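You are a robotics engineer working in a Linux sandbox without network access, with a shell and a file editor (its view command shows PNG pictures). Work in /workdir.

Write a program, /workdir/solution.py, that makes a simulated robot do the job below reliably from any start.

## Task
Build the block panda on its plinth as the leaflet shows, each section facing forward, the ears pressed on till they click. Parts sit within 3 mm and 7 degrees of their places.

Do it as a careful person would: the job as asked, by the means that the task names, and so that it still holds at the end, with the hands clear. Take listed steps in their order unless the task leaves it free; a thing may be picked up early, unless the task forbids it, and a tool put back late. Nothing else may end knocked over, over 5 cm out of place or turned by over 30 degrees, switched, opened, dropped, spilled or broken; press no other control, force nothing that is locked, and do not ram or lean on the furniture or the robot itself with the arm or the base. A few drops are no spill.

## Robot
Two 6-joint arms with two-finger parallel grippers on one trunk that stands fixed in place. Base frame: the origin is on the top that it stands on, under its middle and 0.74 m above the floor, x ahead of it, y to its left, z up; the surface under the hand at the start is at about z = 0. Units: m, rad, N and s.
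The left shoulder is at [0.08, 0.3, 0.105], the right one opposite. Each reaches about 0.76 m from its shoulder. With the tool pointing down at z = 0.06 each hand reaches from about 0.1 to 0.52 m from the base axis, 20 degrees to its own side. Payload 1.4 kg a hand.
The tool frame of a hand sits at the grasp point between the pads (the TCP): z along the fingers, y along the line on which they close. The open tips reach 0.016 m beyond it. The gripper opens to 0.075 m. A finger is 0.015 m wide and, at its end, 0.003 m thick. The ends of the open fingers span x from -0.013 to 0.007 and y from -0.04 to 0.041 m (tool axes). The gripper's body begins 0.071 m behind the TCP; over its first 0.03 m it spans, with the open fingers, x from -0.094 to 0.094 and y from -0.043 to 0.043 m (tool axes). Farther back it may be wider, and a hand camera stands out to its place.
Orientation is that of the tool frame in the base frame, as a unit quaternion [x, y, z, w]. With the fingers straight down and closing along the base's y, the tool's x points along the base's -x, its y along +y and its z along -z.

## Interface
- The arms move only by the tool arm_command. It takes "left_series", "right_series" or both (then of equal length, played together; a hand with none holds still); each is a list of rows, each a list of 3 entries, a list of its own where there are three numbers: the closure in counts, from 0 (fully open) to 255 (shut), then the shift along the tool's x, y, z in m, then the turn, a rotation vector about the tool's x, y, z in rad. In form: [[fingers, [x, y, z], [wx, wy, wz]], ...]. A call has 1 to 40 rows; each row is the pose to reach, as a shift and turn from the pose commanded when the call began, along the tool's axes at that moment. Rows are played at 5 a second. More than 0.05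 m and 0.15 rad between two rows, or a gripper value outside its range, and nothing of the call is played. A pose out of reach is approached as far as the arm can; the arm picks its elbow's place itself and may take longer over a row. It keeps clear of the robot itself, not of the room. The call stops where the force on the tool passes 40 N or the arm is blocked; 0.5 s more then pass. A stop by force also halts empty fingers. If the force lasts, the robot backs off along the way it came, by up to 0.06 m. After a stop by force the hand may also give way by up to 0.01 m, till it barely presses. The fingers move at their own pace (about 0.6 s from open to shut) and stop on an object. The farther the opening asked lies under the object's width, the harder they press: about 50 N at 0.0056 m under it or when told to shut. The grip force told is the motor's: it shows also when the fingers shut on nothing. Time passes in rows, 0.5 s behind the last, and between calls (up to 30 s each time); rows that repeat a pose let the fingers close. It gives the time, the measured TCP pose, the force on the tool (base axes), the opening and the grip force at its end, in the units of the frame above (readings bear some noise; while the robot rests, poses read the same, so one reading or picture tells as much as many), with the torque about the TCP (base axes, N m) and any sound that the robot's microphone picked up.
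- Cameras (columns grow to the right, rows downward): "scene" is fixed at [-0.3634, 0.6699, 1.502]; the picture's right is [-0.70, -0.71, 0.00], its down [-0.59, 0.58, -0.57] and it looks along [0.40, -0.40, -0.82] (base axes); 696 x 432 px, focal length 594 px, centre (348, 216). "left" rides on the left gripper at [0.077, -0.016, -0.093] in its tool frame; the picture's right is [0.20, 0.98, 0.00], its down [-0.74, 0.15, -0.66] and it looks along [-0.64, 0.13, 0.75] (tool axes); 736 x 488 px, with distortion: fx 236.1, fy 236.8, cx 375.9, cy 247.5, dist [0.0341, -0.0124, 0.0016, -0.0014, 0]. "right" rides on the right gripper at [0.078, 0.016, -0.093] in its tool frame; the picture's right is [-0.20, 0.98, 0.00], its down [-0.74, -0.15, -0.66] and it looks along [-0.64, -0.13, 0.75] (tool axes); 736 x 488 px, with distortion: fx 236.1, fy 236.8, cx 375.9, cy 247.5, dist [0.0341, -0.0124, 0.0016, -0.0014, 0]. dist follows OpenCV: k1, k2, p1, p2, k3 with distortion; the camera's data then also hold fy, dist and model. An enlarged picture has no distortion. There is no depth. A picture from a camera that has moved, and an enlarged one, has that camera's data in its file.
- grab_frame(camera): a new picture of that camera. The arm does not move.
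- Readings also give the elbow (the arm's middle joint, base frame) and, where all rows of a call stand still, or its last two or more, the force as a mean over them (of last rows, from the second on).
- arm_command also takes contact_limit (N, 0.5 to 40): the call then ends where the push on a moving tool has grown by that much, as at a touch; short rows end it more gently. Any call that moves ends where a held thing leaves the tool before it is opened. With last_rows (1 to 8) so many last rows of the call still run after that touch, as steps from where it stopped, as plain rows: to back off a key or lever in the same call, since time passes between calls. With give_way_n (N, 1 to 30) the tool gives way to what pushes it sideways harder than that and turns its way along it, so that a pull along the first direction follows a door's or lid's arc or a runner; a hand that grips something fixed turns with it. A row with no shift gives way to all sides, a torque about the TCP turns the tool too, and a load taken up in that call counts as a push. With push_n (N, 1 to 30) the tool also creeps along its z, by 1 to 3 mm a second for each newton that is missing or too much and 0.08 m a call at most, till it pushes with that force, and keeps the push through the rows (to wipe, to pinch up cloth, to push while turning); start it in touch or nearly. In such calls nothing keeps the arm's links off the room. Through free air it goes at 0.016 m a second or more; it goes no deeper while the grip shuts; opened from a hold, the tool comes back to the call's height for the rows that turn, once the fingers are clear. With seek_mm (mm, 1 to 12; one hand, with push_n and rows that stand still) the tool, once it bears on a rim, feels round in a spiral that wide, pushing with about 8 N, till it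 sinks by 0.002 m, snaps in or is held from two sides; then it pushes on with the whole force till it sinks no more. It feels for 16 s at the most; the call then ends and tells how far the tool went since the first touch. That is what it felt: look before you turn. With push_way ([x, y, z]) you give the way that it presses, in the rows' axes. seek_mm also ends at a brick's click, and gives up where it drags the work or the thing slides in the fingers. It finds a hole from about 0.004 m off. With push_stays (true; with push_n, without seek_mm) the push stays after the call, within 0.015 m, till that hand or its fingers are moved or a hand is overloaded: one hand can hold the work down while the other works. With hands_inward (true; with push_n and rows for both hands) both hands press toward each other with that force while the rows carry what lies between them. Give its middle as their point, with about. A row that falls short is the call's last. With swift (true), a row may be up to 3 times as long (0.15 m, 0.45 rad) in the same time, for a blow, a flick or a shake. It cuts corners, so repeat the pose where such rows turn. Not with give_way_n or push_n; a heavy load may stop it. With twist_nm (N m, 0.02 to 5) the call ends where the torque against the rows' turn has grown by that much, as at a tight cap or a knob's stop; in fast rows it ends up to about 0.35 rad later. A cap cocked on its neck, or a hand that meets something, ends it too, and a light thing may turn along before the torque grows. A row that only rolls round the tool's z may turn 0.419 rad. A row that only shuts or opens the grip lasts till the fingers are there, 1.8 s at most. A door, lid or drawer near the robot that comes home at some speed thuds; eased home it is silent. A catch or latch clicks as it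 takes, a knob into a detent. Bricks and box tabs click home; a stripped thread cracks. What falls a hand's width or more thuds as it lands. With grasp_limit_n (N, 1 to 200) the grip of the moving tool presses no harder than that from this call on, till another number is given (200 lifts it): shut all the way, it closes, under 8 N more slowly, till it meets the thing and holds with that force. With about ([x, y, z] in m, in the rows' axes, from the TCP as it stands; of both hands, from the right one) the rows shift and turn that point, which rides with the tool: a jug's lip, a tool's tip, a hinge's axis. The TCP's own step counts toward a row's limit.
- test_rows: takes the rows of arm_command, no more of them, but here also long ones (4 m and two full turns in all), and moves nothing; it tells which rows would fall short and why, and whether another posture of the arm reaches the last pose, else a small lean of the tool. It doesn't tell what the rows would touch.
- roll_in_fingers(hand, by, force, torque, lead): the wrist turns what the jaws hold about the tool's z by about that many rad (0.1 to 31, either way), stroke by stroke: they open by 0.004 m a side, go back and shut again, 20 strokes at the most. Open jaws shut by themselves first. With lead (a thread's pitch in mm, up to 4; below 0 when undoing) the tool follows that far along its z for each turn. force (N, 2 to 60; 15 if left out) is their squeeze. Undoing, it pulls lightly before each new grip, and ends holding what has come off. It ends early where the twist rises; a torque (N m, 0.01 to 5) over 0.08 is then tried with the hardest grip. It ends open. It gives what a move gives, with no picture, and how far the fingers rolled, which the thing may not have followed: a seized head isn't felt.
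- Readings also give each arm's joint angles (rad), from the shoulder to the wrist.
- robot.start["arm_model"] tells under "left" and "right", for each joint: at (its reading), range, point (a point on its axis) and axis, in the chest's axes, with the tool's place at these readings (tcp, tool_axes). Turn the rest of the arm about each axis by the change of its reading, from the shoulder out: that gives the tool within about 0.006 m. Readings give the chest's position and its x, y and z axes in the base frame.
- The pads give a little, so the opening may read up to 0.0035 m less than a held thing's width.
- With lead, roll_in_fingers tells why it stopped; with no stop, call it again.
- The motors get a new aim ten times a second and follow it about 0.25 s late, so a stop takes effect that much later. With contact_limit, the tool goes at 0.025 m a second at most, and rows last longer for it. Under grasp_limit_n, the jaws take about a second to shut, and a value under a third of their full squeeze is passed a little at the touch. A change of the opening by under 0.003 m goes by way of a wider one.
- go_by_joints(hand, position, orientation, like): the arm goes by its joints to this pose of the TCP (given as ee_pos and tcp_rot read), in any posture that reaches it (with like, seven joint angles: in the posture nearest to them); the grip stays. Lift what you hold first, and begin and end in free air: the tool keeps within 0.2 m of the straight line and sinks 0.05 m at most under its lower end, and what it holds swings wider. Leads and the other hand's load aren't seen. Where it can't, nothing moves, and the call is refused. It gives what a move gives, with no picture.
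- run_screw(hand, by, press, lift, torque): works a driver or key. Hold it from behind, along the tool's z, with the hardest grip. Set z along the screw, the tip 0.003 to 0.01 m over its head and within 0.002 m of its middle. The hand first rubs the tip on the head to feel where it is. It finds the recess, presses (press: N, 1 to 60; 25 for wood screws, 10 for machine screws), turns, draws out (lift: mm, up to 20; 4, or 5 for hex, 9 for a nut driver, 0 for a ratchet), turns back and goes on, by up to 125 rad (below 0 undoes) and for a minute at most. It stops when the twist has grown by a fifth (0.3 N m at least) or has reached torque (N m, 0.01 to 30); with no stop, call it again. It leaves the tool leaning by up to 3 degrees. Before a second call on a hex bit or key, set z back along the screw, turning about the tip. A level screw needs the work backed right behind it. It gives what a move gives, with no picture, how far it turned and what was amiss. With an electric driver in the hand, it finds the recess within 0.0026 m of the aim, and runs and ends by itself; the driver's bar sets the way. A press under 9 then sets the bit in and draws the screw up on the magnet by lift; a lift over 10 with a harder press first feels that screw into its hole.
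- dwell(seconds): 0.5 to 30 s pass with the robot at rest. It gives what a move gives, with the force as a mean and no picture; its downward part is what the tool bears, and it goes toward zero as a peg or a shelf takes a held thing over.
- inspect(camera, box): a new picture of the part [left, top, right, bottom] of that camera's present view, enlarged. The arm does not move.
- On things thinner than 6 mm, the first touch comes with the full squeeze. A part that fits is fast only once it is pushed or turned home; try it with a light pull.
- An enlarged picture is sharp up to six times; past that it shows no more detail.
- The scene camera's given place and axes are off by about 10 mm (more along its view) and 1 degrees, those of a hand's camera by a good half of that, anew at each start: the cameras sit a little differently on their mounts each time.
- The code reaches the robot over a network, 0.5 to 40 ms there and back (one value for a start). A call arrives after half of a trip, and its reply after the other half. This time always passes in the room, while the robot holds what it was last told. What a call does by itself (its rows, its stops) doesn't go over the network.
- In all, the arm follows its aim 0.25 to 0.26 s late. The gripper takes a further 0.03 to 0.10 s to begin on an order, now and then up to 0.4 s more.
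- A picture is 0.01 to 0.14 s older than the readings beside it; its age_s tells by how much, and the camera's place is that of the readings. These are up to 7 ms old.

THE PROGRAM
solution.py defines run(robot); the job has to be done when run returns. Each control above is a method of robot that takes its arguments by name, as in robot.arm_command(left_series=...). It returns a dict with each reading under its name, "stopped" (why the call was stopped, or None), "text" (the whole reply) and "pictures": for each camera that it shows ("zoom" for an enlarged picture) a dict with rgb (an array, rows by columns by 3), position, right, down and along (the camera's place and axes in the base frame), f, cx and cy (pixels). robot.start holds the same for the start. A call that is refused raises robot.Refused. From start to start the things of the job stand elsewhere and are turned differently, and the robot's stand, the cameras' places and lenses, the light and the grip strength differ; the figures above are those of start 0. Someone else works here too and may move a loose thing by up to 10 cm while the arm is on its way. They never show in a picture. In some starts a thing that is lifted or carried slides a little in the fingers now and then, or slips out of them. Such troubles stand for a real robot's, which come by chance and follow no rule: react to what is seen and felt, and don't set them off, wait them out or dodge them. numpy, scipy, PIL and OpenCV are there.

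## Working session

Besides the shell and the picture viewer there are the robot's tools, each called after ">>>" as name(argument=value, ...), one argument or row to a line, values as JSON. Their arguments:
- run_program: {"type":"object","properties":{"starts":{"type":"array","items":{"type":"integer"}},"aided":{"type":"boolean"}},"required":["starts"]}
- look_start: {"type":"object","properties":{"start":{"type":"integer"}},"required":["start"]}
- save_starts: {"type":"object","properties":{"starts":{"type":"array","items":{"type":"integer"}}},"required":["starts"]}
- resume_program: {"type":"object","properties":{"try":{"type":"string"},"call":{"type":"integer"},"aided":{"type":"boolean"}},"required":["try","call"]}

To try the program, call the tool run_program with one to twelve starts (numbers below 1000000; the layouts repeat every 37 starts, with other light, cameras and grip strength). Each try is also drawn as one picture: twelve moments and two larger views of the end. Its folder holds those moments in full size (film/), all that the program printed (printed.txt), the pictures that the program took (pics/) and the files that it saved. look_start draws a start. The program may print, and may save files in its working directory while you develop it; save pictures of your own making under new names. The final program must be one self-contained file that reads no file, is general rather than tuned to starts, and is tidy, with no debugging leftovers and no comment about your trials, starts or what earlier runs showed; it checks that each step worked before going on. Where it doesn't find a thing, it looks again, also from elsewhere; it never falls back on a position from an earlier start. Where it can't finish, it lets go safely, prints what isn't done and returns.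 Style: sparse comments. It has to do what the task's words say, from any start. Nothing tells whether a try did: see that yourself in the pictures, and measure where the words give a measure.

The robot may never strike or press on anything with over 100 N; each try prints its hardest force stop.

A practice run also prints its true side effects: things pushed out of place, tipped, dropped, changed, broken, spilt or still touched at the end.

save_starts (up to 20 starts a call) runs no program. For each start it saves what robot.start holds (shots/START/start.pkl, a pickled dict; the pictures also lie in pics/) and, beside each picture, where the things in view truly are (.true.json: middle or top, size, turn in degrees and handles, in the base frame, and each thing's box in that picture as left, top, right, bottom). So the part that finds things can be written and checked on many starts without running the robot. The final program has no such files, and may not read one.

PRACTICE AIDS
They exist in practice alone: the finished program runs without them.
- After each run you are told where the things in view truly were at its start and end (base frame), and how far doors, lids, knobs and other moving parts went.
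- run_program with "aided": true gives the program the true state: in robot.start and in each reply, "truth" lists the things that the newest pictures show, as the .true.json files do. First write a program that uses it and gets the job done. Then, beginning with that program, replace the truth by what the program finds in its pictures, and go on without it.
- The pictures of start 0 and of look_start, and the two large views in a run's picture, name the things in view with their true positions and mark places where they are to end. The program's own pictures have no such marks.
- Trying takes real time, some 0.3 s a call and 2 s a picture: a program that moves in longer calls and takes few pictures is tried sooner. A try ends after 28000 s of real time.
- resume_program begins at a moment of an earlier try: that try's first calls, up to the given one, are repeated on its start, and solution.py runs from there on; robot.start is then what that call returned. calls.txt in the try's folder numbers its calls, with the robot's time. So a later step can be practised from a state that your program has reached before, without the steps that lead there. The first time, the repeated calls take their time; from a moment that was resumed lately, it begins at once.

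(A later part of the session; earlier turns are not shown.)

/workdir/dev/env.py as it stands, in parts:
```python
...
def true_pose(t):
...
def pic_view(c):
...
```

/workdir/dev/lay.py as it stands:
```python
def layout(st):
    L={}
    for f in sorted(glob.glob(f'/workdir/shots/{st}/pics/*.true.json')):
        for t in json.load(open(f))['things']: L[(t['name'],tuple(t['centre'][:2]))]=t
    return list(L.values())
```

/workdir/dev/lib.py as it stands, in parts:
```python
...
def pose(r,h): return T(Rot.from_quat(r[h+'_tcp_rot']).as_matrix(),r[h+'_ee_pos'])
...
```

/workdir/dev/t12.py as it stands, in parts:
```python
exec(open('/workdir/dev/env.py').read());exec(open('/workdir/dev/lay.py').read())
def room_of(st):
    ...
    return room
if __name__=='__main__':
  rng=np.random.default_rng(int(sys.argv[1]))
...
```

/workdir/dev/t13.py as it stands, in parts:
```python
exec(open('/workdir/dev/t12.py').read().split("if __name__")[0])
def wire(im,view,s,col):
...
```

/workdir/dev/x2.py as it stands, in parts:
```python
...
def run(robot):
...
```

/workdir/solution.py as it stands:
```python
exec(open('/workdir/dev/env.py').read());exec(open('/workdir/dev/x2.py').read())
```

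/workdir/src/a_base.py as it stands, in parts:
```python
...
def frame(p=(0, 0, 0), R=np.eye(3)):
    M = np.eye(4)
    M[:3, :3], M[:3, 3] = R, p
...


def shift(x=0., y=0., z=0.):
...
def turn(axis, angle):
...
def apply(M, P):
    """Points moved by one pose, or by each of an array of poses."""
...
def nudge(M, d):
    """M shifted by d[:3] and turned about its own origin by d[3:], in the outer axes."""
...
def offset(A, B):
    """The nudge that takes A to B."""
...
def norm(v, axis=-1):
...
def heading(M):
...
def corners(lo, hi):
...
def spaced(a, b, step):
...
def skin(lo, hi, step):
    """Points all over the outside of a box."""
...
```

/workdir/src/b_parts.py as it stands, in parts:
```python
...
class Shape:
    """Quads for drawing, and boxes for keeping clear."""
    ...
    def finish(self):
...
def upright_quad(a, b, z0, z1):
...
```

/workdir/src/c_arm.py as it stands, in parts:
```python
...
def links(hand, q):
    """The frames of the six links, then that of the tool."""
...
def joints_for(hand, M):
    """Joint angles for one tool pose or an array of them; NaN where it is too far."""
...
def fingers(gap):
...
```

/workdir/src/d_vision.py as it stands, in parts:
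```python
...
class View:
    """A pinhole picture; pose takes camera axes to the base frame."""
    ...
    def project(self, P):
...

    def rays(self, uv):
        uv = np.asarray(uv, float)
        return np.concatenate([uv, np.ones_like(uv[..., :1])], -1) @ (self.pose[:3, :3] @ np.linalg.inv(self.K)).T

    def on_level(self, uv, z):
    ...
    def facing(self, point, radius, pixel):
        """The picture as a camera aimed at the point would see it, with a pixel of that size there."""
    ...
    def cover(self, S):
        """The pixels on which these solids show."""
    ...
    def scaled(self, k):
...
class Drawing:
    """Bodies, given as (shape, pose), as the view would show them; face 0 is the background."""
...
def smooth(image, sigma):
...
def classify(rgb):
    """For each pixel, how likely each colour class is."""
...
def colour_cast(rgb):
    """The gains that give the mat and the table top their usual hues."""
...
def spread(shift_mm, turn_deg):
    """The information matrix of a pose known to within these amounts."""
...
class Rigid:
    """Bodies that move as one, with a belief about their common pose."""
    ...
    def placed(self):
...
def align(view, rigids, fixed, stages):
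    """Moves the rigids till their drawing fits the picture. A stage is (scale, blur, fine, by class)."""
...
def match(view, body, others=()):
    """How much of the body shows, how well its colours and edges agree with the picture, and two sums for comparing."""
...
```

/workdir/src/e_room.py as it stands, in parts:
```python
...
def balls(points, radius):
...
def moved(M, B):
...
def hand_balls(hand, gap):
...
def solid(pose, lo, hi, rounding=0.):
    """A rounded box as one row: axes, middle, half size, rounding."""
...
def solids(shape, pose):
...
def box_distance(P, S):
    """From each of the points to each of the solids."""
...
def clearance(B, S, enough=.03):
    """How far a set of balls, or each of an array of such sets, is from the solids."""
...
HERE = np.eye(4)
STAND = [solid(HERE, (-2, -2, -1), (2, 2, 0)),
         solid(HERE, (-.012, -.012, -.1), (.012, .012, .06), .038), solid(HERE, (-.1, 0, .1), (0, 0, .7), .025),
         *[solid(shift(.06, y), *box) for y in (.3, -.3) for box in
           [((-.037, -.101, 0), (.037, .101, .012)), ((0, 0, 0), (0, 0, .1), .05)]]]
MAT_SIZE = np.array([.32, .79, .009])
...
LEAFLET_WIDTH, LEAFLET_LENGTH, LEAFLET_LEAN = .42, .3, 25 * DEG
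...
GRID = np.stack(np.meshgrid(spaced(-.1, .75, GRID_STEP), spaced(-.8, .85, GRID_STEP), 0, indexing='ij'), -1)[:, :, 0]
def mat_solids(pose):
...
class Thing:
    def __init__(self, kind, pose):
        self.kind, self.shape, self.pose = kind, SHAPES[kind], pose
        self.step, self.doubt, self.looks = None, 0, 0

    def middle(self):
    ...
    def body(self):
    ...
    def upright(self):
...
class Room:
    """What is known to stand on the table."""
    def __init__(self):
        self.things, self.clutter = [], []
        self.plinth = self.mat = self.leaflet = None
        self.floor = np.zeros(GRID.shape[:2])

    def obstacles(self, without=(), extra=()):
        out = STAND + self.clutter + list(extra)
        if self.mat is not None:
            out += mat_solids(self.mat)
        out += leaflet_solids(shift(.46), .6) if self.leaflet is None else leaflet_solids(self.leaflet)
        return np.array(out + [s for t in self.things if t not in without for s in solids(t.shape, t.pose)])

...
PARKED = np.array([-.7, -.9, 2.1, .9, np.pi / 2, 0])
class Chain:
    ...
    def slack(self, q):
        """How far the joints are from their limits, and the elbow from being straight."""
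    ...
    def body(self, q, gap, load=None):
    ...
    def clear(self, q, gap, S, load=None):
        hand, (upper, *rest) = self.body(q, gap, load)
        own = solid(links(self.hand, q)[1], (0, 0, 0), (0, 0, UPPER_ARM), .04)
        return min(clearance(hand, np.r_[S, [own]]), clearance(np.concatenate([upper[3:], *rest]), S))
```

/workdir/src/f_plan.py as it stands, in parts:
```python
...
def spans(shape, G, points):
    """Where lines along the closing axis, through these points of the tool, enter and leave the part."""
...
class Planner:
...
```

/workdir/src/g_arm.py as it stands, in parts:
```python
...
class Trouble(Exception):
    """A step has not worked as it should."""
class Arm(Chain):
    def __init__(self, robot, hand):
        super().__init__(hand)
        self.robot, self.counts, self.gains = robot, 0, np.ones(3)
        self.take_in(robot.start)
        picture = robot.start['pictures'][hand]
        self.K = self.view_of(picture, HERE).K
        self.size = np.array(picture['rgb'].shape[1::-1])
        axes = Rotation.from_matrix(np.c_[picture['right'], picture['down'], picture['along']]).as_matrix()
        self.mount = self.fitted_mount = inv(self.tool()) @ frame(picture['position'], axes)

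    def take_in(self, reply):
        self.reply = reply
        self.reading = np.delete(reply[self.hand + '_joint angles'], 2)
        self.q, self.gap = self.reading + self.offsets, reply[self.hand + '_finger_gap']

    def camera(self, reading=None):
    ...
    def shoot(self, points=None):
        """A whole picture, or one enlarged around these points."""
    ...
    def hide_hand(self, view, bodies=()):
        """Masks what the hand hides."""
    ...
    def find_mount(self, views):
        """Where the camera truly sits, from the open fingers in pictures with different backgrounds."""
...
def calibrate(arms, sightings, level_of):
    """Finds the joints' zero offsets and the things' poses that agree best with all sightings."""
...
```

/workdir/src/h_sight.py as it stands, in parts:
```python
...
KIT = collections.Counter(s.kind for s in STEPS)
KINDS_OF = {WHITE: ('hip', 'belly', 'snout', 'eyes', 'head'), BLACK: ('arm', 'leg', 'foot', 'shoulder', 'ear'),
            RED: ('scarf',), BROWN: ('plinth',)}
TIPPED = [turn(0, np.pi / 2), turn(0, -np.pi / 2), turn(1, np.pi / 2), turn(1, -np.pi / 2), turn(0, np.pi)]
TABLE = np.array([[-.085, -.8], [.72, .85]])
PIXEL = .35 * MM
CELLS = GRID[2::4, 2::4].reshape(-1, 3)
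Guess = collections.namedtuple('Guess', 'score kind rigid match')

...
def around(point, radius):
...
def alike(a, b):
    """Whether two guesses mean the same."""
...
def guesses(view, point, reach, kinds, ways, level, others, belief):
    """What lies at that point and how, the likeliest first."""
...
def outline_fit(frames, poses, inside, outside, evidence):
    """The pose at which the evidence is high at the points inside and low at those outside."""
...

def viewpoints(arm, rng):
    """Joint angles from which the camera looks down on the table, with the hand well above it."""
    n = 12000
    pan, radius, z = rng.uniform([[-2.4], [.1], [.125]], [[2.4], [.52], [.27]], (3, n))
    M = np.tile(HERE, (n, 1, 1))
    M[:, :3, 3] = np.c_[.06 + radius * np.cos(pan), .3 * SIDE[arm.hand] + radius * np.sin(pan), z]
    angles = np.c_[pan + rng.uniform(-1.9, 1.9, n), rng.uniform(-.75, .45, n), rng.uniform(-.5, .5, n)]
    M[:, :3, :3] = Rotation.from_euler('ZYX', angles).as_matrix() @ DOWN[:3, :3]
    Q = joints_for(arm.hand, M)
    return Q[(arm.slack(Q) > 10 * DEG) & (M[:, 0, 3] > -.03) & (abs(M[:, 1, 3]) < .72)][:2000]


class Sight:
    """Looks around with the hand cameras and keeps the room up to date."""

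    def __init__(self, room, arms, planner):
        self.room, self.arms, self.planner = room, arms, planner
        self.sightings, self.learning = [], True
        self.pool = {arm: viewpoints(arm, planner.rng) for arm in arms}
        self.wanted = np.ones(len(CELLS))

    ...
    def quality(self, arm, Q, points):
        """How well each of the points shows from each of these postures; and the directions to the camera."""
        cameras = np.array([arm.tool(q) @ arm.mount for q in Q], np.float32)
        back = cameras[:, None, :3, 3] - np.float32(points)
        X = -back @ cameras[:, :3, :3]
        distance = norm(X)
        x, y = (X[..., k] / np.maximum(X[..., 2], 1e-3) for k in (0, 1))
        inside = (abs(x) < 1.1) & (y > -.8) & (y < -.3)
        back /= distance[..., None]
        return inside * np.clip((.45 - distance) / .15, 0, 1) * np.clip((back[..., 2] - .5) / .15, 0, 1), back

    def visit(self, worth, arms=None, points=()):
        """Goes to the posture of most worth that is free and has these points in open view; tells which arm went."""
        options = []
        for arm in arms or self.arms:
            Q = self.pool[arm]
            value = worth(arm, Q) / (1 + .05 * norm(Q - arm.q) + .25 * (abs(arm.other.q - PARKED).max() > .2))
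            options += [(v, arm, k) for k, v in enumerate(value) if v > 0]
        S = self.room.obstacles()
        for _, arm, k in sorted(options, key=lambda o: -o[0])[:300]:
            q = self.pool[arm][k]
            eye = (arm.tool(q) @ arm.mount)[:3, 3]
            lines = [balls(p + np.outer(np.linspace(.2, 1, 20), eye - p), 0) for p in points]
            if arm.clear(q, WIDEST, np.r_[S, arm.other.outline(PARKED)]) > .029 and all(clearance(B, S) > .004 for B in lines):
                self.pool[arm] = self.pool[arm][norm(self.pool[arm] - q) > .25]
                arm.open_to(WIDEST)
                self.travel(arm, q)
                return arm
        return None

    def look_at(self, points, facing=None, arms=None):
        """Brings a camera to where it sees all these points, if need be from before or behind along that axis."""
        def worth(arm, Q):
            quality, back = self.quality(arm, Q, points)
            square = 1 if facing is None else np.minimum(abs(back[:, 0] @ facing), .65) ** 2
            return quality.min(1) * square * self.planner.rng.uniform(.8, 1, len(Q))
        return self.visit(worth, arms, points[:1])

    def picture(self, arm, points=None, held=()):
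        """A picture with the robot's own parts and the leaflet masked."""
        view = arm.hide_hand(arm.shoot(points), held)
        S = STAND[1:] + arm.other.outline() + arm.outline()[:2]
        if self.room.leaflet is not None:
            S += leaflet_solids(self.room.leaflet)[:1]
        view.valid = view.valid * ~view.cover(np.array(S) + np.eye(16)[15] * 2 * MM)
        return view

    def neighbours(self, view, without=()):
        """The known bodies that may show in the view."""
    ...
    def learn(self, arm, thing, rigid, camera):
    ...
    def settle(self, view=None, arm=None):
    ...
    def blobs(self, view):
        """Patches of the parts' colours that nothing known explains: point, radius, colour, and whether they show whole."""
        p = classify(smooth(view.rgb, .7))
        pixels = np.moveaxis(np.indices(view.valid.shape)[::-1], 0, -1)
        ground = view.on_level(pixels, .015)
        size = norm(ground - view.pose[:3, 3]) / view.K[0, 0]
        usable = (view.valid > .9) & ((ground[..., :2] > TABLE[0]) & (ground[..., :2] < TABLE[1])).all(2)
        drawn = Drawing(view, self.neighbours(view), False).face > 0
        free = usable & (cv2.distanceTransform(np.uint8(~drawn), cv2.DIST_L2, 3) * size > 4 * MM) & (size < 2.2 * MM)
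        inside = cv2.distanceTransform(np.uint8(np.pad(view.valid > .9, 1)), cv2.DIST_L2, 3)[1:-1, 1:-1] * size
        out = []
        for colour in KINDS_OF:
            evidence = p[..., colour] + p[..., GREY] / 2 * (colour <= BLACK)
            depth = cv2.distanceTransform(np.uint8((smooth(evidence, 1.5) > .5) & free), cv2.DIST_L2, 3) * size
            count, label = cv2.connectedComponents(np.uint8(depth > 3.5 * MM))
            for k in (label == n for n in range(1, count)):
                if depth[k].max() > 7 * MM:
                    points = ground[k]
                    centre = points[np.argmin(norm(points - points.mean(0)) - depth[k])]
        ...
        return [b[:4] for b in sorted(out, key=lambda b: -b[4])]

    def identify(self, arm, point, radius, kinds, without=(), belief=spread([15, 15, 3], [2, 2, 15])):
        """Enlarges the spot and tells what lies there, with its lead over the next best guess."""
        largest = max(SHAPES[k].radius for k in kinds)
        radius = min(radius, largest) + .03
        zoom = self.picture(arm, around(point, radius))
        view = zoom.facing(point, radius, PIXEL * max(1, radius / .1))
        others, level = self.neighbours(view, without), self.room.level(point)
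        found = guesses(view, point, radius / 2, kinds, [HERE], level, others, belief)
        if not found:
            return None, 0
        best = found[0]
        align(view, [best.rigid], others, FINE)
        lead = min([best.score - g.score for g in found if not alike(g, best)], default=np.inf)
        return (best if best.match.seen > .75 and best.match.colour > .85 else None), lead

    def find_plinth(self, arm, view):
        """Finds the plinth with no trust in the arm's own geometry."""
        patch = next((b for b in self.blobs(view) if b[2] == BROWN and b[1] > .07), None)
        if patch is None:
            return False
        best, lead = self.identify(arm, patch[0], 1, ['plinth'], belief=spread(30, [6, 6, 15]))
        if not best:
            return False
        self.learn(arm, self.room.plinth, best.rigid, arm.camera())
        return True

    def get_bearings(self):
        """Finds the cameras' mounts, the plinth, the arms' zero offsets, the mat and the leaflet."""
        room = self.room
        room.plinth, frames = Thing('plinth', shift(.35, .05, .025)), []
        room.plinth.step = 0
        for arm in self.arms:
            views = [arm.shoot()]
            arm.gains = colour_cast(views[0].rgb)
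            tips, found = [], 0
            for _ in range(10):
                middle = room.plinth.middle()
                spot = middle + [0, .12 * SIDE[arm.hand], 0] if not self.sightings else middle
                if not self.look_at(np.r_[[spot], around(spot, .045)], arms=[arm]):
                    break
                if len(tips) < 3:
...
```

```bash
cd /workdir; sed -i 's/upper\[3:\]/upper[4:]/' src/e_room.py; python - <<'E'
s=open('src/h_sight.py').read()
a=s.index("def viewpoints(");b=s.index("class Sight")
s=s[:a]+'''def viewpoints(arm, targets, rng):
    """Postures in which the camera looks down on one of the targets, with the hand well above the table."""
    n = 6000
    targets = rng.choice(targets, n)
    rays = rng.uniform([-.7, -.62, 1], [.7, -.45, 1], (n, 3))
    spots = apply(arm.mount, rays * (rng.uniform(.2, .36, n) / norm(rays))[:, None])
    M = np.tile(HERE, (n, 1, 1))
    angles = rng.uniform([-np.pi, -.75, -.5], [np.pi, .45, .5], (n, 3))
    M[:, :3, :3] = Rotation.from_euler('ZYX', angles).as_matrix() @ DOWN[:3, :3]
    M[:, :3, 3] = targets - (M[:, :3, :3] @ spots[..., None])[..., 0]
    Q = joints_for(arm.hand, M)
    return Q[(arm.slack(Q) > 10 * DEG) & (M[:, 2, 3] > HEADROOM + 5 * MM) & (M[:, 0, 3] > -.03)][:300]


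'''+s[b:]
s=s.replace("        self.pool = {arm: viewpoints(arm, planner.rng) for arm in arms}\n","")
s=s.replace('''def visit(self, worth, arms=None, points=()):
        """Goes to the posture of most worth that is free and has these points in open view; tells which arm went."""
        options = []
        for arm in arms or self.arms:
            Q = self.pool[arm]
            value = worth(arm, Q) / (1 + .05 * norm(Q - arm.q) + .25 * (abs(arm.other.q - PARKED).max() > .2))
            options += [(v, arm, k) for k, v in enumerate(value) if v > 0]
        S = self.room.obstacles()
        for _, arm, k in sorted(options, key=lambda o: -o[0])[:300]:
            q = self.pool[arm][k]
''','''def visit(self, targets, worth, arms=None, points=()):
        """Goes to the viewpoint of most worth that is free and has these points in open view; tells which arm went."""
        options = []
        for arm in arms or self.arms:
            Q = viewpoints(arm, targets, self.planner.rng)
            if len(Q):
                way = norm(Q - arm.q)
                value = worth(arm, Q) * (way > .5) / (1 + .05 * way + .25 * (abs(arm.other.q - PARKED).max() > .2))
                options += [(v, arm, q) for v, q in zip(value, Q) if v > 0]
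        S = self.room.obstacles()
        for _, arm, q in sorted(options, key=lambda o: -o[0]):
''').replace("                self.pool[arm] = self.pool[arm][norm(self.pool[arm] - q) > .25]\n","").replace("> .029 and","> .025 and").replace("return self.visit(worth, arms, points[:1])","return self.visit(points[:1], worth, arms, points[:1])")
open('src/h_sight.py','w').write(s)
E
cat > dev/fake.py <<'E'
"""A kinematic stand-in robot, only to shake out the program's logic offline."""
exec(open('/workdir/dev/t12.py').read().split("if __name__")[0].replace("exec(open('/workdir/dev/env.py').read());",""))
RGB={WHITE:(215,208,190),BLACK:(52,53,49),RED:(175,55,45),YELLOW:(200,150,30),GREY:(130,126,118),BROWN:(122,88,60),MAT:(72,100,72),WOOD:(178,155,118),OTHER:(190,190,185)}
def box_shape(lo,hi,col):
    s=Shape();ring=np.array([[lo[0],lo[1]],[hi[0],lo[1]],[hi[0],hi[1]],[lo[0],hi[1]]]);s.boxes.append([lo,hi]);s.add(np.c_[ring,[hi[2]]*4],col,0,(9,9,0))
    for k in range(4): s.add(upright_quad(ring[k],ring[(k+1)%4],lo[2],hi[2]),col,2+k,(9,9,0))
    return s.finish()
class Fake:
    class Refused(Exception): pass
    def __init__(s,st,seed=0):
        s.rng=rng=np.random.default_rng(seed);s.room=room_of(st);s.start=d=pickle.load(open(f'/workdir/shots/{st}/start.pkl','rb'));s.t=0;s.calls=0
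        s.q={h:np.delete(d[h+'_joint angles'],2) for h in HANDS};s.off={h:rng.normal(size=6)*2*DEG for h in HANDS};s.gap=dict.fromkeys(HANDS,.075);s.held={}
        s.mount={h:nudge(inv(links(h,s.q[h])[-1])@pic_view(d['pictures'][h]).pose,rng.normal(size=6)*[.003,.003,.003,.008,.008,.008]) for h in HANDS}
        s.K=pic_view(d['pictures']['left']).K;s.leaf=[(box_shape((0,y,z),(.005,y+.042,z+.03),WHITE),s.room.leaflet@turn(1,LEAFLET_LEAN)) for y in np.arange(-.21,.2,.042) for z in np.arange(0,.29,.03)];s.hook=None;s.worst=1
    def tool(s,h): return links(h,s.q[h]+s.off[h])[-1]
    def draw(s,h,K,R=np.eye(3)):
        v=View(np.zeros((488,736,3),np.float32),K,s.tool(h)@s.mount[h]@frame(R=R));px=np.moveaxis(np.indices((488,736))[::-1],0,-1)
        g=v.on_level(px,.009);im=np.empty((488,736,3),np.float32);im[:]=RGB[WOOD];im[(abs(apply(inv(s.room.mat),g))[...,:2]<MAT_SIZE[:2]/2).all(2)]=RGB[MAT];im[(g[...,0]<-.08)|(g[...,0]>.74)]=RGB[OTHER]
        im[v.cover([solid(s.room.leaflet@turn(1,LEAFLET_LEAN),(0,-.21,0),(.004,.21,.3))])]=RGB[WHITE]
        d=Drawing(v,[t.body() for t in s.room.things]+[(f,s.tool(h)@M) for f,M in fingers(s.gap[h])],True,2)
        tab=np.float32([np.array(RGB[c])*(1 if k==0 or k==26 else .55+.37*((k*7)%11)/11) for c,k in zip(d.colour,d.kind)])[d.group][d.face]
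        a=cv2.resize(np.float32(d.face>0),(736,488),interpolation=cv2.INTER_AREA)[...,None];tab[d.face==0]=0
        im=im*(1-a)+cv2.resize(tab,(736,488),interpolation=cv2.INTER_AREA);im=smooth(im,.7)+s.rng.standard_normal(im.shape,np.float32)*2
        s.calls+=1
        return dict(rgb=np.clip(im,0,255).astype(np.uint8),f=K[0,0],cx=K[0,2],cy=K[1,2])
    def grab_frame(s,camera): K=s.K.copy();K[1,1]=K[0,0];return dict(pictures={camera:s.draw(camera,K)})
    def inspect(s,camera,box):
        k=736/(box[2]-box[0]);K=np.array([[s.K[0,0]*k,0,(s.K[0,2]-box[0])*k],[0,s.K[0,0]*k,(s.K[1,2]-box[1])*k],[0,0,1]]);return dict(pictures={'zoom':s.draw(camera,K)})
    def reply(s,stopped=None):
        r=dict(stopped=stopped,time=s.t,text='');s.calls+=1
        for h in HANDS: r.update({h+'_joint angles':np.insert(s.q[h],2,0),h+'_finger_gap':s.gap[h],h+'_ft_force':[0,0,0],h+'_finger_force':50.*(h in s.held)})
        return r
    def dwell(s,seconds): s.t+=seconds;return s.reply()
    def arm_command(s,left_series=None,right_series=None,**o):
        h,rows=('left',left_series) if left_series else ('right',right_series);A=links(h,s.q[h])[-1];last=HERE;assert 0<len(rows)<=40
        if s.hook: s.hook(s)
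        for c,p,w in rows:
            M=frame(p,rot(w));d=offset(last,M);last=M;s.t+=.2
            if norm(d[:3])>.05 or norm(d[3:])>.15: raise s.Refused(str(d))
            q=joints_for(h,A@M)
            if np.isfinite(q).all(): s.q[h]=np.clip(q,JOINT_LOW,JOINT_HIGH)
            want=.075*(1-c/255);T=s.tool(h)
            if h in s.held:
                t,G=s.held[h];t.pose=T@G
                if 'contact_limit' in o:
                    B=moved(t.pose,balls(skin(t.shape.lo+[.004,.004,0],t.shape.hi-[.004,.004,0],.008),0));S=np.array([x for u in s.room.things if u is not t for x in solids(u.shape,u.pose)[:len(u.shape.boxes)]]+mat_solids(s.room.mat)+STAND[:1]);e=clearance(B,S)-.0005*0
                    if e<-.0005:
                        s.q[h]=joints_for(h,shift(z=-e-.0005)@T)-s.off[h];t.pose=s.tool(h)@G;r=s.reply('contact');r['text']='click'*(t.kind=='ear');return r
                if want>s.gap[h]: 
                    del s.held[h];t.pose=frame(t.middle())@turn(2,heading(t.pose))@frame(-t.shape.middle) if t.upright() else t.pose
            if h not in s.held:
                if want<s.gap[h]-.001:
                    for t in s.room.things:
                        a,b=spans(t.shape,(inv(t.pose)@T)[None],PAD[None]);a,b=a[0,0],b[0,0]
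                        if -s.gap[h]/2-.002<a<b<s.gap[h]/2+.002 and b-a>want:
                            t.pose=frame(-T[:3,1]*(a+b)/2)@t.pose;s.held[h]=t,inv(T)@t.pose;want=b-a
                s.gap[h]=want
            B=moved(T,hand_balls(h,s.gap[h]));e=clearance(B,s.room.obstacles([t for t,_ in s.held.values()]))
            if e<-.003 and e<s.worst-.002: s.worst=e;print('  FAKE touch %.1f'%(e/MM),h,T[:3,3].round(3))
        s.t+=.5
        return s.reply()
E
cat > dev/f1.py <<'E'
exec(open('/workdir/solution.py').read());exec(open('/workdir/dev/fake.py').read())
st=int(sys.argv[1]);os.makedirs(f'/tmp/f_start{st}',exist_ok=True);os.chdir(f'/tmp/f_start{st}');R=Fake(st,int(sys.argv[2]) if sys.argv[2:] else 0);t0=time.time();run(R)
print([(R.off[h]/DEG).round(1) for h in HANDS],R.t,R.calls,time.time()-t0)
E
python dev/f1.py 0
```

```text
 travel 0.0s right [ 0.22 -0.43  0.25] [ 0.  0.  0.  0. -0.  0.]
 travel 0.1s left [0.34 0.15 0.17] [0. 0. 0. 0. 0. 0.]
 guess 0.6s [('plinth', 17336, [0.55, 0.99, 0.74]), ('plinth', 13185, [0.55, 0.99, 0.51])]
 travel 0.0s left [0.32 0.15 0.16] [-0. -0. -0.  0.  0. -0.]
 guess 0.5s [('plinth', -14490, [0.31, 0.99, 0.48]), ('plinth', -14777, [0.28, 0.99, 0.46])]
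 travel 0.0s left [0.3  0.2  0.16] [ 0. -0. -0.  0.  0.  0.]
 guess 0.5s [('plinth', 10501, [0.46, 0.99, 0.72]), ('plinth', 7187, [0.46, 0.99, 0.53])]
 travel 0.0s left [0.32 0.21 0.15] [ 0. -0.  0. -0. -0.  0.]
 guess 0.6s [('plinth', -4923, [0.16, 0.99, 0.92]), ('plinth', -4980, [0.15, 0.99, 0.91])]
 travel 0.0s left [0.41 0.21 0.15] [ 0.  0.  0.  0. -0. -0.]
 guess 0.7s [('plinth', 2849, [0.37, 0.99, 0.84]), ('plinth', 1668, [0.42, 0.99, 0.73])]
 travel 0.0s left [0.3  0.2  0.15] [ 0. -0.  0.  0. -0. -0.]
 guess 0.6s [('plinth', 24150, [0.78, 0.99, 0.75]), ('plinth', 17800, [0.77, 0.99, 0.49])]
 travel 0.0s left [0.35 0.08 0.16] [ 0. -0.  0. -0. -0. -0.]
 guess 0.4s [('plinth', 28142, [0.88, 0.99, 0.81]), ('plinth', 22371, [0.88, 0.99, 0.54])]
 travel 0.0s left [0.31 0.03 0.15] [ 0. -0.  0. -0. -0. -0.]
 guess 0.6s [('plinth', 10407, [0.9, 0.99, 0.77]), ('plinth', 3869, [0.9, 0.99, 0.46])]
 travel 0.1s left [0.22 0.43 0.25] [ 0. -0. -0. -0.  0. -0.]
 travel 0.1s right [ 0.33 -0.05  0.17] [-0.  0.  0.  0. -0. -0.]
 guess 0.3s [('plinth', 10557, [0.83, 0.99, 0.75]), ('plinth', 5060, [0.83, 0.99, 0.49])]
 travel 0.1s right [ 0.36 -0.06  0.16] [-0. -0. -0. -0.  0. -0.]
 guess 0.4s [('plinth', 56552, [0.99, 0.99, 0.84]), ('plinth', 51355, [0.99, 0.99, 0.66])]
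 travel 0.0s right [ 0.29 -0.04  0.15] [-0.  0.  0. -0. -0.  0.]
 guess 0.3s [('plinth', 32097, [0.95, 0.99, 0.79]), ('plinth', 25830, [0.94, 0.99, 0.55])]
plinth [ 0.2  -1.54 -0.01  0.01  0.01 -0.18] [array([ 0.4, -0. ,  1. ,  0.2, -1.1,  0.7]), array([ 2.4,  1.7, -1.2, -2.5, -1.2,  0.2])]
left [ 0.15  0.19  0.25  0.04 -0.02  0.01]
left [-0.03  0.28  0.08 -0.03  0.05 -0.03]
left [-0.17 -0.27 -0.24 -0.01 -0.05  0.02]
right [-0.06 -0.34  0.07  0.    0.   -0.  ]
right [-0.08  0.23  0.   -0.03 -0.02 -0.  ]
right [ 0.19 -0.14 -0.08  0.02  0.03 -0.01]
[array([ 0.3, -0.3,  1.3,  0.2, -1.1,  0.7]), array([ 2.6,  1.9, -1.4, -2.5, -1.2,  0.1])] 31.099999999999937 43 13.834749460220337
```

```bash
cd /workdir; python - <<'E'
s=open('src/h_sight.py').read()
s=s.replace("(y > -.8) & (y < -.3)","(y > -.92) & (y < -.26)")
a=s.index("    def identify(");
s=s[:a]+'''    def identify(self, arm, point, radius, kinds, without=(), belief=spread([15, 15, 3], [2, 2, 15])):
        """Enlarges the spot and tells what lies there, with its lead over the next best guess."""
        radius = min(radius, max(SHAPES[k].radius for k in kinds)) + .03
        view = self.picture(arm, around(point, radius)).facing(point, radius, PIXEL * max(1, radius / .1))
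        others, level, found = self.neighbours(view, without), self.room.level(point), []
        for ways in ([HERE], TIPPED):
            if not found or found[0].match.colour < .93 or found[0].match.edges < .45:
                found += guesses(view, point, radius / 2, kinds, ways, level, others, belief)
                found.sort(key=lambda g: -g.score)
        if not found or found[0].match.colour < .85:
            return None, 0
        align(view, [found[0].rigid], others, FINE)
        return found[0], min([found[0].score - g.score for g in found if not alike(g, found[0])], default=np.inf)

    def find_plinth(self, arm, view):
        """Finds the plinth with little trust in the arm's own geometry."""
        patch = next((b for b in self.blobs(view) if b[2] == BROWN and b[1] > .07), None)
        best, lead = self.identify(arm, patch[0], 1, ['plinth'], belief=spread(30, [6, 6, 15])) if patch else (None, 0)
        if not best or best.match.seen < .5 or lead < 500 or best.rigid.pose[2, 2] < .9:
            return False
        self.learn(arm, self.room.plinth, best.rigid, arm.camera())
        calibrate(self.arms, self.sightings, self.level_of)
        return True

    def get_bearings(self):
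        """Finds the cameras' mounts, the plinth, the arms' zero offsets, the mat and the leaflet."""
        room = self.room
        room.plinth = Thing('plinth', shift(.35, .05, .025))
        room.plinth.step = 0
        for arm in self.arms:
            arm.gains = colour_cast(arm.shoot().rgb)
            tips, found = [], 0
            for n in range(12):
                spot = room.plinth.middle() + self.planner.rng.uniform(-.03, .03, 3) * [1, 6, 0] * (n > 3 and not found)
                if found >= 3 or not self.look_at(np.r_[[spot], spot + AROUND * [.06, .06, 0]], arms=[arm]):
                    continue
                if len(tips) < 3:
                    tips.append(arm.shoot(apply(arm.tool(), corners((-.03, -.055, -.03), (.02, .055, .03)))))
                    if len(tips) == 3:
                        arm.find_mount(tips)
                found += self.find_plinth(arm, self.overview(arm))
            if not found:
                raise Trouble('the plinth is not to be seen')
        room.things.append(room.plinth)
        self.find_furniture()

    def overview(self, arm):
        view = self.picture(arm)
        if self.learning:
            self.frames.append((arm, arm.reading, view))
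        return view

    def find_furniture(self):
        """Fits the mat and the leaflet to the pictures taken so far."""
        for arm, reading, view in self.frames:
            view.pose = arm.camera(reading)
        views = [view.scaled(.5) for *_, view in self.frames]
        edge = skin([*-MAT_SIZE[:2] / 2, 0], [*MAT_SIZE[:2] / 2, .02], .02)
        out = np.sign(edge) * np.isclose(abs(edge), MAT_SIZE / 2) * [1, 1, 0]
        edge, out = edge[out.any(1)] * [1, 1, 0] + [0, 0, MAT_SIZE[2]], out[out.any(1)]
        mat = self.room.plinth.middle() * [1, 1, 0]
        for reach, band in ((.12, .03), (.02, .008)):
            poses = np.array([frame(mat + [x, y, 0]) for x in spaced(-reach, reach, reach / 8) for y in spaced(-reach, reach, reach / 8)])
            self.room.mat = outline_fit(views, poses, np.concatenate([edge - out * band * k for k in (.2, .6, 1)]),
                                        np.concatenate([edge + out * band * k for k in (.2, .6, 1)]),
                                        lambda p: p[..., MAT] - p[..., WOOD] - p[..., BROWN])
            mat = self.room.mat[:3, 3]
        w = LEAFLET_WIDTH / 2
        face = [[0, s * y, z] for s in (1, -1) for y in spaced(w - .055, w + .055, .01) for z in (.02, .05, .08)]
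        face = apply(turn(1, LEAFLET_LEAN), face + [[0, y, z] for y in spaced(.01 - w, w - .01, .02) for z in (.008, .02)])
        floor = [[x, y, 0] for y in spaced(-w, w, .02) for x in (-.008, -.02)]
        poses = np.array([frame(mat + [x, y, 0]) for x in spaced(.165, .24, .005) for y in spaced(-.15, .15, .005)])
        self.room.leaflet = outline_fit(views, poses, face[abs(face[:, 1]) < w], np.r_[face[abs(face[:, 1]) > w], floor],
                                        lambda p: .5 - p[..., MAT] - p[..., WOOD])

    def note_floor(self, arm, view):
        """Marks where the ground shows bare, and what need not be looked at again."""
        p = classify(smooth(view.rgb, .7))
        drawn = Drawing(view, self.neighbours(view), False).face > 0
        bare = (p[..., MAT] + p[..., WOOD] > .5) * view.valid
        points = GRID.reshape(-1, 3) + [0, 0, MAT_SIZE[2] / 2]
        near = norm(points - view.pose[:3, 3]) < .4
        u, v = np.clip(view.project(points) + 1.5, 0, np.add(view.size, 1)).astype(int).T
        self.room.floor += (np.pad(bare, 1)[v, u] * near).reshape(self.room.floor.shape)
        seen = np.pad(bare + drawn * .3, 1)[v, u].reshape(self.room.floor.shape)[2::4, 2::4].ravel() * near.reshape(self.room.floor.shape)[2::4, 2::4].ravel()
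        self.wanted *= (1 - .9 * seen.clip(0, 1)) * (1 - .4 * self.quality(arm, [arm.q], CELLS)[0][0])

    def recheck(self, arm, view):
        """Fits the loose things that should show in a whole picture, and forgets those that are gone."""
        for thing in list(self.room.things):
            u, v = view.project(thing.middle()).astype(int)
            distance = norm(thing.middle() - view.pose[:3, 3])
            if not (0 <= u < view.size[0] and 0 <= v < view.size[1] and view.valid[v, u] and distance < .36):
                continue
            if thing.step is not None and not self.learning:
                continue
            near = view.facing(thing.middle(), thing.shape.radius + .02, max(2 * PIXEL, thing.shape.radius / 100))
            others = self.neighbours(near, [thing])
            if match(near.scaled(.5), thing.body(), others).seen < .85:
                continue
            rigid = Rigid(thing.pose, [(thing.shape, HERE)], spread([5, 5, 3], [2, 2, 4]))
            align(near, [rigid], others, [(.5, 2, False, True), (.5, 1.5, True, False), (1, 2, True, False), (1, 1.5, True, False)])
            m = match(near.scaled(.5), rigid.placed()[0], others)
            if m.colour > .88:
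                if self.learning or norm(rigid.pose[:2, 3] - thing.pose[:2, 3]) > 5 * MM:
                    self.learn(arm, thing, rigid, view.pose)
            elif m.colour < .75 and thing.step is None:
                self.forget(thing)

    def forget(self, thing):
        self.room.things.remove(thing)
        self.wanted += 10 * np.exp(-(norm(CELLS - thing.middle()) / .12) ** 2)

    def missing(self):
        return KIT - collections.Counter(t.kind for t in self.room.things + self.room.held)

    def scan(self, arm):
        """Takes in what the camera shows from where it is."""
        view = self.overview(arm)
        self.recheck(arm, view)
        self.settle(view, arm)
        self.note_floor(arm, view)
        tried = []
        for _ in range(12):
            patch = next((b for b in self.blobs(view) if b[2] != BROWN and all(norm(b[0] - p) > .02 for p in tried)), None)
            if patch is None:
                break
            point, radius, colour, whole = patch
            tried.append(point)
            kinds = [k for k in KINDS_OF[colour] if self.learning or k in self.missing()]
            best, lead = self.identify(arm, point, radius, kinds) if whole and kinds else (None, 0)
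            if best and best.match.seen > .8 and best.match.edges > .25:
                thing = Thing(best.kind, best.rigid.pose)
                thing.lead = lead
                self.room.things.append(thing)
                self.learn(arm, thing, best.rigid, arm.camera())
                self.settle(view, arm)
            elif kinds:
                self.wanted += (norm(CELLS - point * [1, 1, 0]) < .03) * 3 / (1 + sum(norm(p - point) < .04 for p in self.puzzles)) ** 2
                self.puzzles.append(point)

    def second_look(self, thing):
        """Looks at a doubtful part from its front or back."""
        thing.looks += 1
        arm = self.look_at(np.r_[[thing.middle()], around(thing.middle(), thing.shape.radius * .7)], thing.pose[:3, 1])
        if arm:
            colour = next(c for c in KINDS_OF if thing.kind in KINDS_OF[c])
            best, lead = self.identify(arm, thing.middle(), thing.shape.radius, KINDS_OF[colour], [thing])
            if not best:
                self.forget(thing)
            elif best.match.seen > .8:
                same = alike(best, Guess(0, thing.kind, thing, None))
                if same or lead > thing.lead / 2:
                    self.room.things.remove(thing)
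                    new = Thing(best.kind, best.rigid.pose)
                    new.lead, new.looks = lead + thing.lead * same, thing.looks
                    self.room.things.append(new)
                    self.learn(arm, new, best.rigid, arm.camera())
            self.scan(arm)

    def search(self, enough, views=40):
        """Looks around till that holds; tells whether it does."""
        for _ in range(views):
            count = collections.Counter(t.kind for t in self.room.things)
            doubtful = [t for t in self.room.things if t.step is None and t.looks < 3
                        and (t.lead < SURE or count[t.kind] > KIT[t.kind])]
            if doubtful and (enough() or sum(count.values()) >= len(STEPS)):
                self.second_look(min(doubtful, key=lambda t: (t.looks, t.lead)))
            elif enough():
                return True
            else:
                wanted = self.wanted * (box_distance(CELLS + [0, 0, 3 * MM], self.room.obstacles()[1:]) > 0).all(0, where=True) if False else self.wanted
                targets = self.planner.rng.choice(CELLS, 500, p=wanted / wanted.sum())
                arm = self.visit(targets, lambda arm, Q: self.quality(arm, Q, targets)[0].mean(1))
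                if arm:
                    self.scan(arm)
        return enough()

    def survey(self):
        self.get_bearings()
        away = abs(CELLS - self.room.mat[:3, 3] * [0, 1, 0] - [.3, 0, 0])
        behind = (abs(apply(inv(self.room.leaflet), CELLS)[:, :2] - [.2, 0]) < [.2, LEAFLET_WIDTH / 2]).all(1)
        self.wanted = np.exp(-(away[:, 0] / .33) ** 4 - (away[:, 1] / .5) ** 4) * ~behind + 1e-3
        self.search(lambda: not self.missing())
        self.find_furniture()
        self.settle()
        self.learning, self.frames = False, []
'''
s=s.replace("                wanted = self.wanted * (box_distance(CELLS + [0, 0, 3 * MM], self.room.obstacles()[1:]) > 0).all(0, where=True) if False else self.wanted\n","").replace("p=wanted / wanted.sum()","p=self.wanted / self.wanted.sum()")
s=s.replace("self.sightings, self.learning = [], True","self.sightings, self.frames, self.puzzles, self.learning = [], [], [], True")
s=s.replace("PIXEL = .35 * MM\n","PIXEL = .35 * MM\nSURE = 250\n")
open('src/h_sight.py','w').write(s)
s=open('src/e_room.py').read()
s=s.replace("self.step, self.doubt, self.looks = None, 0, 0","self.step, self.lead, self.looks = None, 0, 0").replace("self.things, self.clutter = [], []","self.things, self.held = [], []").replace("STAND + self.clutter + list(extra)","STAND + list(extra)")
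open('src/e_room.py','w').write(s)
E
cat > dev/x2.py <<'E'
exec(open('/workdir/dev/lay.py').read())
import re,traceback
LOG=[]
def start_no(): return int(re.search(r'start(\d+)',os.getcwd()).group(1))
def wrap(cls,name,after):
    f=getattr(cls,name) if cls else globals()[name]
    def g(*a,**k):
        t=time.time();r=f(*a,**k);after(r,time.time()-t,*a,**k);return r
    if cls: setattr(cls,name,g)
    else: globals()[name]=g
def pack(v): return (np.clip(v.rgb,0,255).astype(np.uint8),v.K,v.pose.copy(),v.valid>.5)
def kind_of(s): return next((k for k in SHAPES if SHAPES[k] is s),None)
def on_guess(r,dt,view,*a): 
    LOG.append(('guess',pack(view),a[:5],[(kind_of(s),M) for s,M in a[5]],a[6],[(g.score,g.kind,g.rigid.pose,tuple(g.match)) for g in r]))
    say(' guess %d %.1fs'%(len(LOG)-1,dt),'tipped'*(len(a[3])>1),a[0][:2].round(2),[(g.kind,round(g.score),np.round(g.match[:3],2).tolist()) for g in r[:2]])
def say(*a):
    with open('detail.txt','a') as f: print(*a,file=f)
wrap(None,'guesses',on_guess)
wrap(Sight,'overview',lambda r,dt,s,arm: LOG.append(('frame',pack(r),arm.hand,arm.reading,[(t.kind,t.pose) for t in s.room.things])))
wrap(Sight,'forget',lambda r,dt,s,t: say('FORGET',t.kind,t.middle()))
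wrap(Sight,'second_look',lambda r,dt,s,t: say('second look',t.kind,round(t.lead)))
wrap(Arm,'find_mount',lambda r,dt,arm,views: LOG.append(('mount',[pack(v) for v in views],arm.mount,arm.gap)))
wrap(Sight,'travel',lambda r,dt,s,arm,q,*a,**k: say('travel %.1fs'%dt,arm.hand,arm.tool()[:3,3].round(2),fmt(offset(arm.tool(q),arm.tool())).round(1)))
def compare(room):
    T=[true_pose(t) for t in layout(start_no()%37) if t['name'] in NAMES];out=[];E=[]
    for t in room.things:
        k,M=min(T,key=lambda a:norm(apply(a[1],SHAPES[a[0]].middle)-t.middle()));d=min([offset(M@W,t.pose) for W in [HERE]+[HALF_TURN]*(k in SYMMETRIC)],key=lambda d:norm(d[3:]))
        if k!=t.kind or norm(d[:3])>.006 or norm(d[3:])>4*DEG: out.append((t.kind,k,t.middle().round(2).tolist(),fmt(d).round().tolist()))
        else: E.append(fmt(d))
    print('n',len(room.things),'max err',abs(np.array(E)).max(0).round(1),'bad',out,'mat',room.mat[:2,3].round(3),'leaf',room.leaflet[:2,3].round(3))
def run(robot):
    open('detail.txt','w');t0=time.time()
    arms=[Arm(robot,h) for h in HANDS];room=Room()
    for a,b in zip(arms,arms[::-1]): a.other=b
    S=Sight(room,arms,Planner(room,arms))
    try:
        S.survey()
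        compare(room);print('views',sum(l[0]=='frame' for l in LOG),'real %.0f'%(time.time()-t0),S.missing(),[(a.offsets/DEG).round(1) for a in arms])
        for s in S.sightings: say(s.arm.hand,s.thing.kind,fmt(offset(s.thing.pose,s.arm.camera(s.reading)@s.relative)))
    except Exception: traceback.print_exc(file=sys.stdout)
    pickle.dump(LOG,open('log.pkl','wb'))
E
python dev/f1.py 0; head -70 /tmp/f_start0/detail.txt
```

```text
n 19 max err [1.3 1.8 1.  0.3 0.2 0.4] bad [('snout', 'hip', [-0.09, 0.24, 0.05], [-180.0, 144.0, 48.0, 64.0, -71.0, -66.0]), ('snout', 'hip', [-0.11, 0.15, 0.02], [-204.0, 49.0, 33.0, -9.0, -179.0, 0.0]), ('snout', 'ear', [-0.1, 0.33, 0.04], [-252.0, 126.0, 45.0, 4.0, -91.0, -4.0])] mat [0.344 0.005] leaf [0.529 0.005]
views 23 real 98 Counter() [array([ 0.1, -0.4,  1.4,  0.3, -1.1,  1.1]), array([ 2.6,  2.1, -1.6, -2.4, -1.3,  0.1])]
[array([ 0.3, -0.3,  1.3,  0.2, -1.1,  0.7]), array([ 2.6,  1.9, -1.4, -2.5, -1.2,  0.1])] 125.00000000000107 115 97.99195790290833
travel 0.0s right [ 0.22 -0.43  0.25] [ 0.  0.  0.  0. -0.  0.]
travel 0.1s left [0.35 0.09 0.17] [-0.  0.  0.  0.  0. -0.]
 guess 1 0.4s  [0.35 0.02] [('plinth', 29760, [0.93, 0.99, 0.74]), ('plinth', 24242, [0.92, 0.99, 0.51])]
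travel 0.0s left [0.3  0.05 0.15] [ 0.  0.  0. -0. -0.  0.]
 guess 3 0.6s  [ 0.31 -0.04] [('plinth', 43215, [0.93, 0.99, 0.71]), ('plinth', 37358, [0.93, 0.99, 0.48])]
travel 0.0s left [0.29 0.1  0.16] [ 0.  0. -0. -0. -0.  0.]
 guess 6 0.4s  [0.36 0.02] [('plinth', 42120, [0.9, 0.99, 0.83]), ('plinth', 36110, [0.9, 0.99, 0.58])]
travel 0.1s left [0.22 0.43 0.25] [ 0. -0.  0. -0. -0. -0.]
travel 0.1s right [ 0.36 -0.06  0.16] [ 0.  0. -0.  0.  0.  0.]
 guess 8 0.4s  [ 0.3  -0.05] [('plinth', 23583, [0.92, 0.99, 0.82]), ('plinth', 17914, [0.92, 0.99, 0.58])]
travel 0.0s right [ 0.34 -0.02  0.15] [-0.  0. -0. -0. -0. -0.]
 guess 10 0.3s  [ 0.3  -0.03] [('plinth', 16859, [0.82, 0.99, 0.74]), ('plinth', 11210, [0.82, 0.99, 0.48])]
travel 0.0s right [ 0.35 -0.02  0.16] [-0.  0. -0.  0. -0.  0.]
 guess 13 0.6s  [ 0.31 -0.04] [('plinth', 24267, [0.91, 0.99, 0.82]), ('plinth', 18600, [0.91, 0.99, 0.6])]
travel 0.0s right [ 0.3  -0.14  0.15] [-0. -0.  0. -0.  0. -0.]
 guess 15 1.1s  [ 0.35 -0.31] [('head', -15612, [0.91, 0.99, 0.71]), ('head', -24013, [0.91, 0.99, 0.29])]
 guess 16 0.9s  [ 0.35 -0.14] [('belly', 10776, [1.03, 0.99, 0.77]), ('hip', -2138, [1.03, 1.0, 0.49])]
 guess 17 1.2s  [ 0.44 -0.26] [('eyes', -10577, [1.03, 1.0, 0.61]), ('eyes', -21329, [1.03, 1.0, 0.26])]
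 guess 18 0.7s  [0.25 0.18] [('foot', -5420, [1.04, 0.99, 0.87]), ('foot', -5894, [1.04, 0.98, 0.84])]
 guess 19 0.5s  [ 0.42 -0.36] [('ear', -10392, [1.03, 0.97, 0.62]), ('foot', -12370, [1.03, 0.86, 0.31])]
 guess 20 0.5s  [0.27 0.28] [('arm', -6555, [0.74, 0.99, 0.73]), ('arm', -11493, [0.6, 0.98, 0.44])]
 guess 21 0.8s  [ 0.57 -0.28] [('arm', -14970, [0.81, 0.99, 0.71]), ('arm', -20897, [0.71, 0.94, 0.47])]
 guess 22 0.5s  [0.42 0.23] [('shoulder', 3067, [1.02, 0.94, 0.46]), ('arm', -7361, [0.98, 0.87, -0.12])]
 guess 23 1.0s  [0.34 0.27] [('snout', -1555, [1.02, 0.99, 0.57]), ('head', -11694, [1.03, 0.99, 0.2])]
travel 0.0s right [ 0.22 -0.43  0.25] [ 0.  0.  0.  0. -0. -0.]
travel 0.1s left [0.3  0.34 0.16] [ 0.  0.  0.  0. -0. -0.]
 guess 25 0.4s  [0.26 0.28] [('arm', 2158, [1.08, 0.98, 0.75]), ('arm', -3338, [1.07, 0.97, 0.32])]
 guess 26 0.4s  [0.17 0.2 ] [('ear', -4243, [1.06, 0.97, 0.64]), ('foot', -8527, [1.06, 0.89, 0.0])]
travel 0.1s left [0.43 0.26 0.18] [0. 0. 0. 0. 0. 0.]
 guess 28 0.3s  [0.56 0.3 ] [('leg', -3107, [1.06, 0.98, 0.7]), ('leg', -4605, [1.05, 0.97, 0.55])]
travel 0.0s left [ 0.17 -0.07  0.14] [ 0. -0.  0. -0. -0. -0.]
 guess 30 0.6s  [0.1 0.1] [('hip', 13969, [1.03, 0.98, 0.73]), ('belly', 9075, [1.03, 0.9, 0.48])]
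 guess 31 0.3s  [ 0.28 -0.22] [('leg', -995, [1.04, 0.98, 0.83]), ('leg', -2844, [1.04, 0.97, 0.6])]
 guess 32 0.2s  [ 0.25 -0.34] [('scarf', 3127, [1.03, 1.0, 0.73]), ('scarf', -2106, [1.03, 0.98, 0.49])]
 guess 33 1.3s  [-0.08  0.17] [('eyes', 14561, [1.01, 1.0, 0.46]), ('eyes', 11745, [1.02, 1.0, 0.47])]
 guess 34 0.4s  [ 0.16 -0.28] [('foot', -6373, [1.05, 0.98, 0.61]), ('foot', -6982, [1.05, 0.98, 0.6])]
 guess 35 0.9s  [-0.08  0.21] [('belly', 8431, [0.91, 0.99, 0.61]), ('belly', 7030, [0.84, 0.99, 0.44])]
travel 0.3s left [0.01 0.17 0.17] [ 0.  0. -0.  0. -0.  0.]
 guess 36 1.2s  [-0.12  0.21] [('eyes', 13773, [1.04, 1.0, -0.04]), ('snout', 10616, [1.02, 1.0, 0.03])]
 guess 37 2.1s tipped [-0.12  0.21] [('snout', 24155, [1.04, 0.99, 0.03]), ('snout', 22712, [1.04, 0.99, 0.02])]
second look belly 1400
travel 0.1s left [-0.03  0.14  0.2 ] [ 0. -0.  0. -0.  0. -0.]
 guess 39 1.3s  [-0.11  0.16] [('eyes', 18906, [1.03, 1.0, 0.34]), ('snout', 18660, [1.03, 1.0, 0.15])]
 guess 40 2.2s tipped [-0.11  0.16] [('snout', 21314, [1.03, 1.0, 0.33]), ('snout', 19229, [1.04, 1.0, 0.07])]
 guess 42 1.4s  [-0.08  0.33] [('eyes', 15806, [1.01, 1.0, 0.47]), ('snout', 14520, [1.01, 1.0, -0.4])]
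 guess 43 0.9s  [-0.08  0.28] [('belly', 4006, [0.54, 0.99, 0.6]), ('snout', 989, [0.11, 0.99, 0.71])]
second look eyes 2816
travel 0.2s left [-0.02  0.43  0.16] [-0.  0.  0. -0. -0.  0.]
 guess 44 1.1s  [-0.11  0.34] [('snout', 16809, [1.03, 1.0, 0.23]), ('eyes', 16797, [1.03, 1.0, 0.32])]
 guess 45 2.1s tipped [-0.11  0.34] [('snout', 22609, [1.03, 1.0, 0.11]), ('snout', 22292, [1.03, 1.0, 0.11])]
 guess 47 0.9s  [-0.08  0.29] [('snout', 6697, [0.4, 1.0, 0.63]), ('belly', 6421, [0.48, 1.0, 0.65])]
second look eyes 1285
travel 0.1s left [0.26 0.36 0.14] [-0. -0.  0. -0.  0.  0.]
 guess 48 1.3s  [0.35 0.32] [('snout', -1481, [1.03, 1.0, 0.79]), ('head', -15871, [1.03, 1.0, 0.41])]
second look snout 10139
travel 0.0s left [0.22 0.43 0.25] [ 0. -0.  0. -0.  0.  0.]
travel 0.1s right [ 0.5  -0.29  0.13] [-0.  0. -0.  0.  0.  0.]
 guess 50 1.2s  [ 0.44 -0.25] [('eyes', 9081, [1.03, 1.0, 0.75]), ('eyes', 327, [1.03, 1.0, 0.44])]
second look eyes 10752
travel 0.1s right [ 0.22 -0.43  0.25] [ 0.  0.  0. -0. -0. -0.]
travel 0.1s left [-0.01  0.42  0.19] [-0.  0.  0.  0.  0.  0.]
 guess 52 1.1s  [-0.11  0.34] [('eyes', 18684, [1.03, 1.0, 0.37]), ('snout', 17979, [1.03, 1.0, 0.15])]
 guess 53 2.5s tipped [-0.11  0.34] [('snout', 19923, [1.04, 1.0, 0.08]), ('snout', 19909, [1.04, 1.0, 0.04])]
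 guess 55 0.9s  [-0.08  0.29] [('snout', 7657, [0.39, 1.0, 0.68]), ('belly', 7063, [0.47, 1.0, 0.61])]
second look eyes 1285
second look snout 1443
travel 0.2s left [-0.02  0.17  0.2 ] [0. 0. 0. 0. 0. 0.]
 guess 56 1.3s  [-0.11  0.15] [('eyes', 14937, [1.03, 1.0, 0.37]), ('eyes', 13612, [1.03, 1.0, 0.37])]
 guess 57 2.0s tipped [-0.11  0.15] [('snout', 17451, [1.03, 1.0, 0.13]), ('snout', 17227, [1.03, 1.0, 0.09])]
 guess 59 0.8s  [-0.08  0.28] [('belly', 4675, [0.6, 1.0, 0.63]), ('snout', 1297, [0.13, 1.0, 0.7])]
```

```bash
cd /workdir; python - <<'E'
s=open('src/h_sight.py').read()
s=s.replace('''    def picture(self, arm, points=None, held=()):
        """A picture with the robot's own parts and the leaflet masked."""
        view = arm.hide_hand(arm.shoot(points), held)
''','''    def picture(self, arm, points=None):
        """A picture with all but the open table masked."""
        view = arm.hide_hand(arm.shoot(points))
        ground = view.on_level(view.pixels(), 0)[..., :2]
''').replace("view.valid = view.valid * ~view.cover(np.array(S) + np.eye(16)[15] * 2 * MM)","view.valid *= ~view.cover(np.array(S) + np.eye(16)[15] * 2 * MM) & ((ground > TABLE[0]) & (ground < TABLE[1])).all(2)")
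s=s.replace('''        pixels = np.moveaxis(np.indices(view.valid.shape)[::-1], 0, -1)
        ground = view.on_level(pixels, .015)
''','''        ground = view.on_level(view.pixels(), .015)
''').replace("        usable = (view.valid > .9) & ((ground[..., :2] > TABLE[0]) & (ground[..., :2] < TABLE[1])).all(2)\n","").replace("free = usable &","free = (view.valid > .9) &").replace("[[-.085, -.8], [.72, .85]]","[[-.075, -.8], [.735, .85]]").replace("SURE = 250","SURE = 1500")
open('src/h_sight.py','w').write(s)
s=open('src/d_vision.py').read()
s=s.replace('''    def rays(self''','''    def pixels(self):
        return np.moveaxis(np.indices(self.valid.shape)[::-1], 0, -1)

    def rays(self''')
open('src/d_vision.py','w').write(s)
E
python dev/f1.py 0
```

```text
n 16 max err [1.1 1.1 0.7 0.3 0.2 0.3] bad [] mat [0.344 0.004] leaf [0.529 0.004]
views 15 real 37 Counter() [array([ 0.1, -0.3,  1.3,  0.1, -1.1,  0.8]), array([ 2.6,  2.1, -1.7, -2.4, -1.3,  0.1])]
[array([ 0.3, -0.3,  1.3,  0.2, -1.1,  0.7]), array([ 2.6,  1.9, -1.4, -2.5, -1.2,  0.1])] 47.2000000000001 67 37.149354696273804
```

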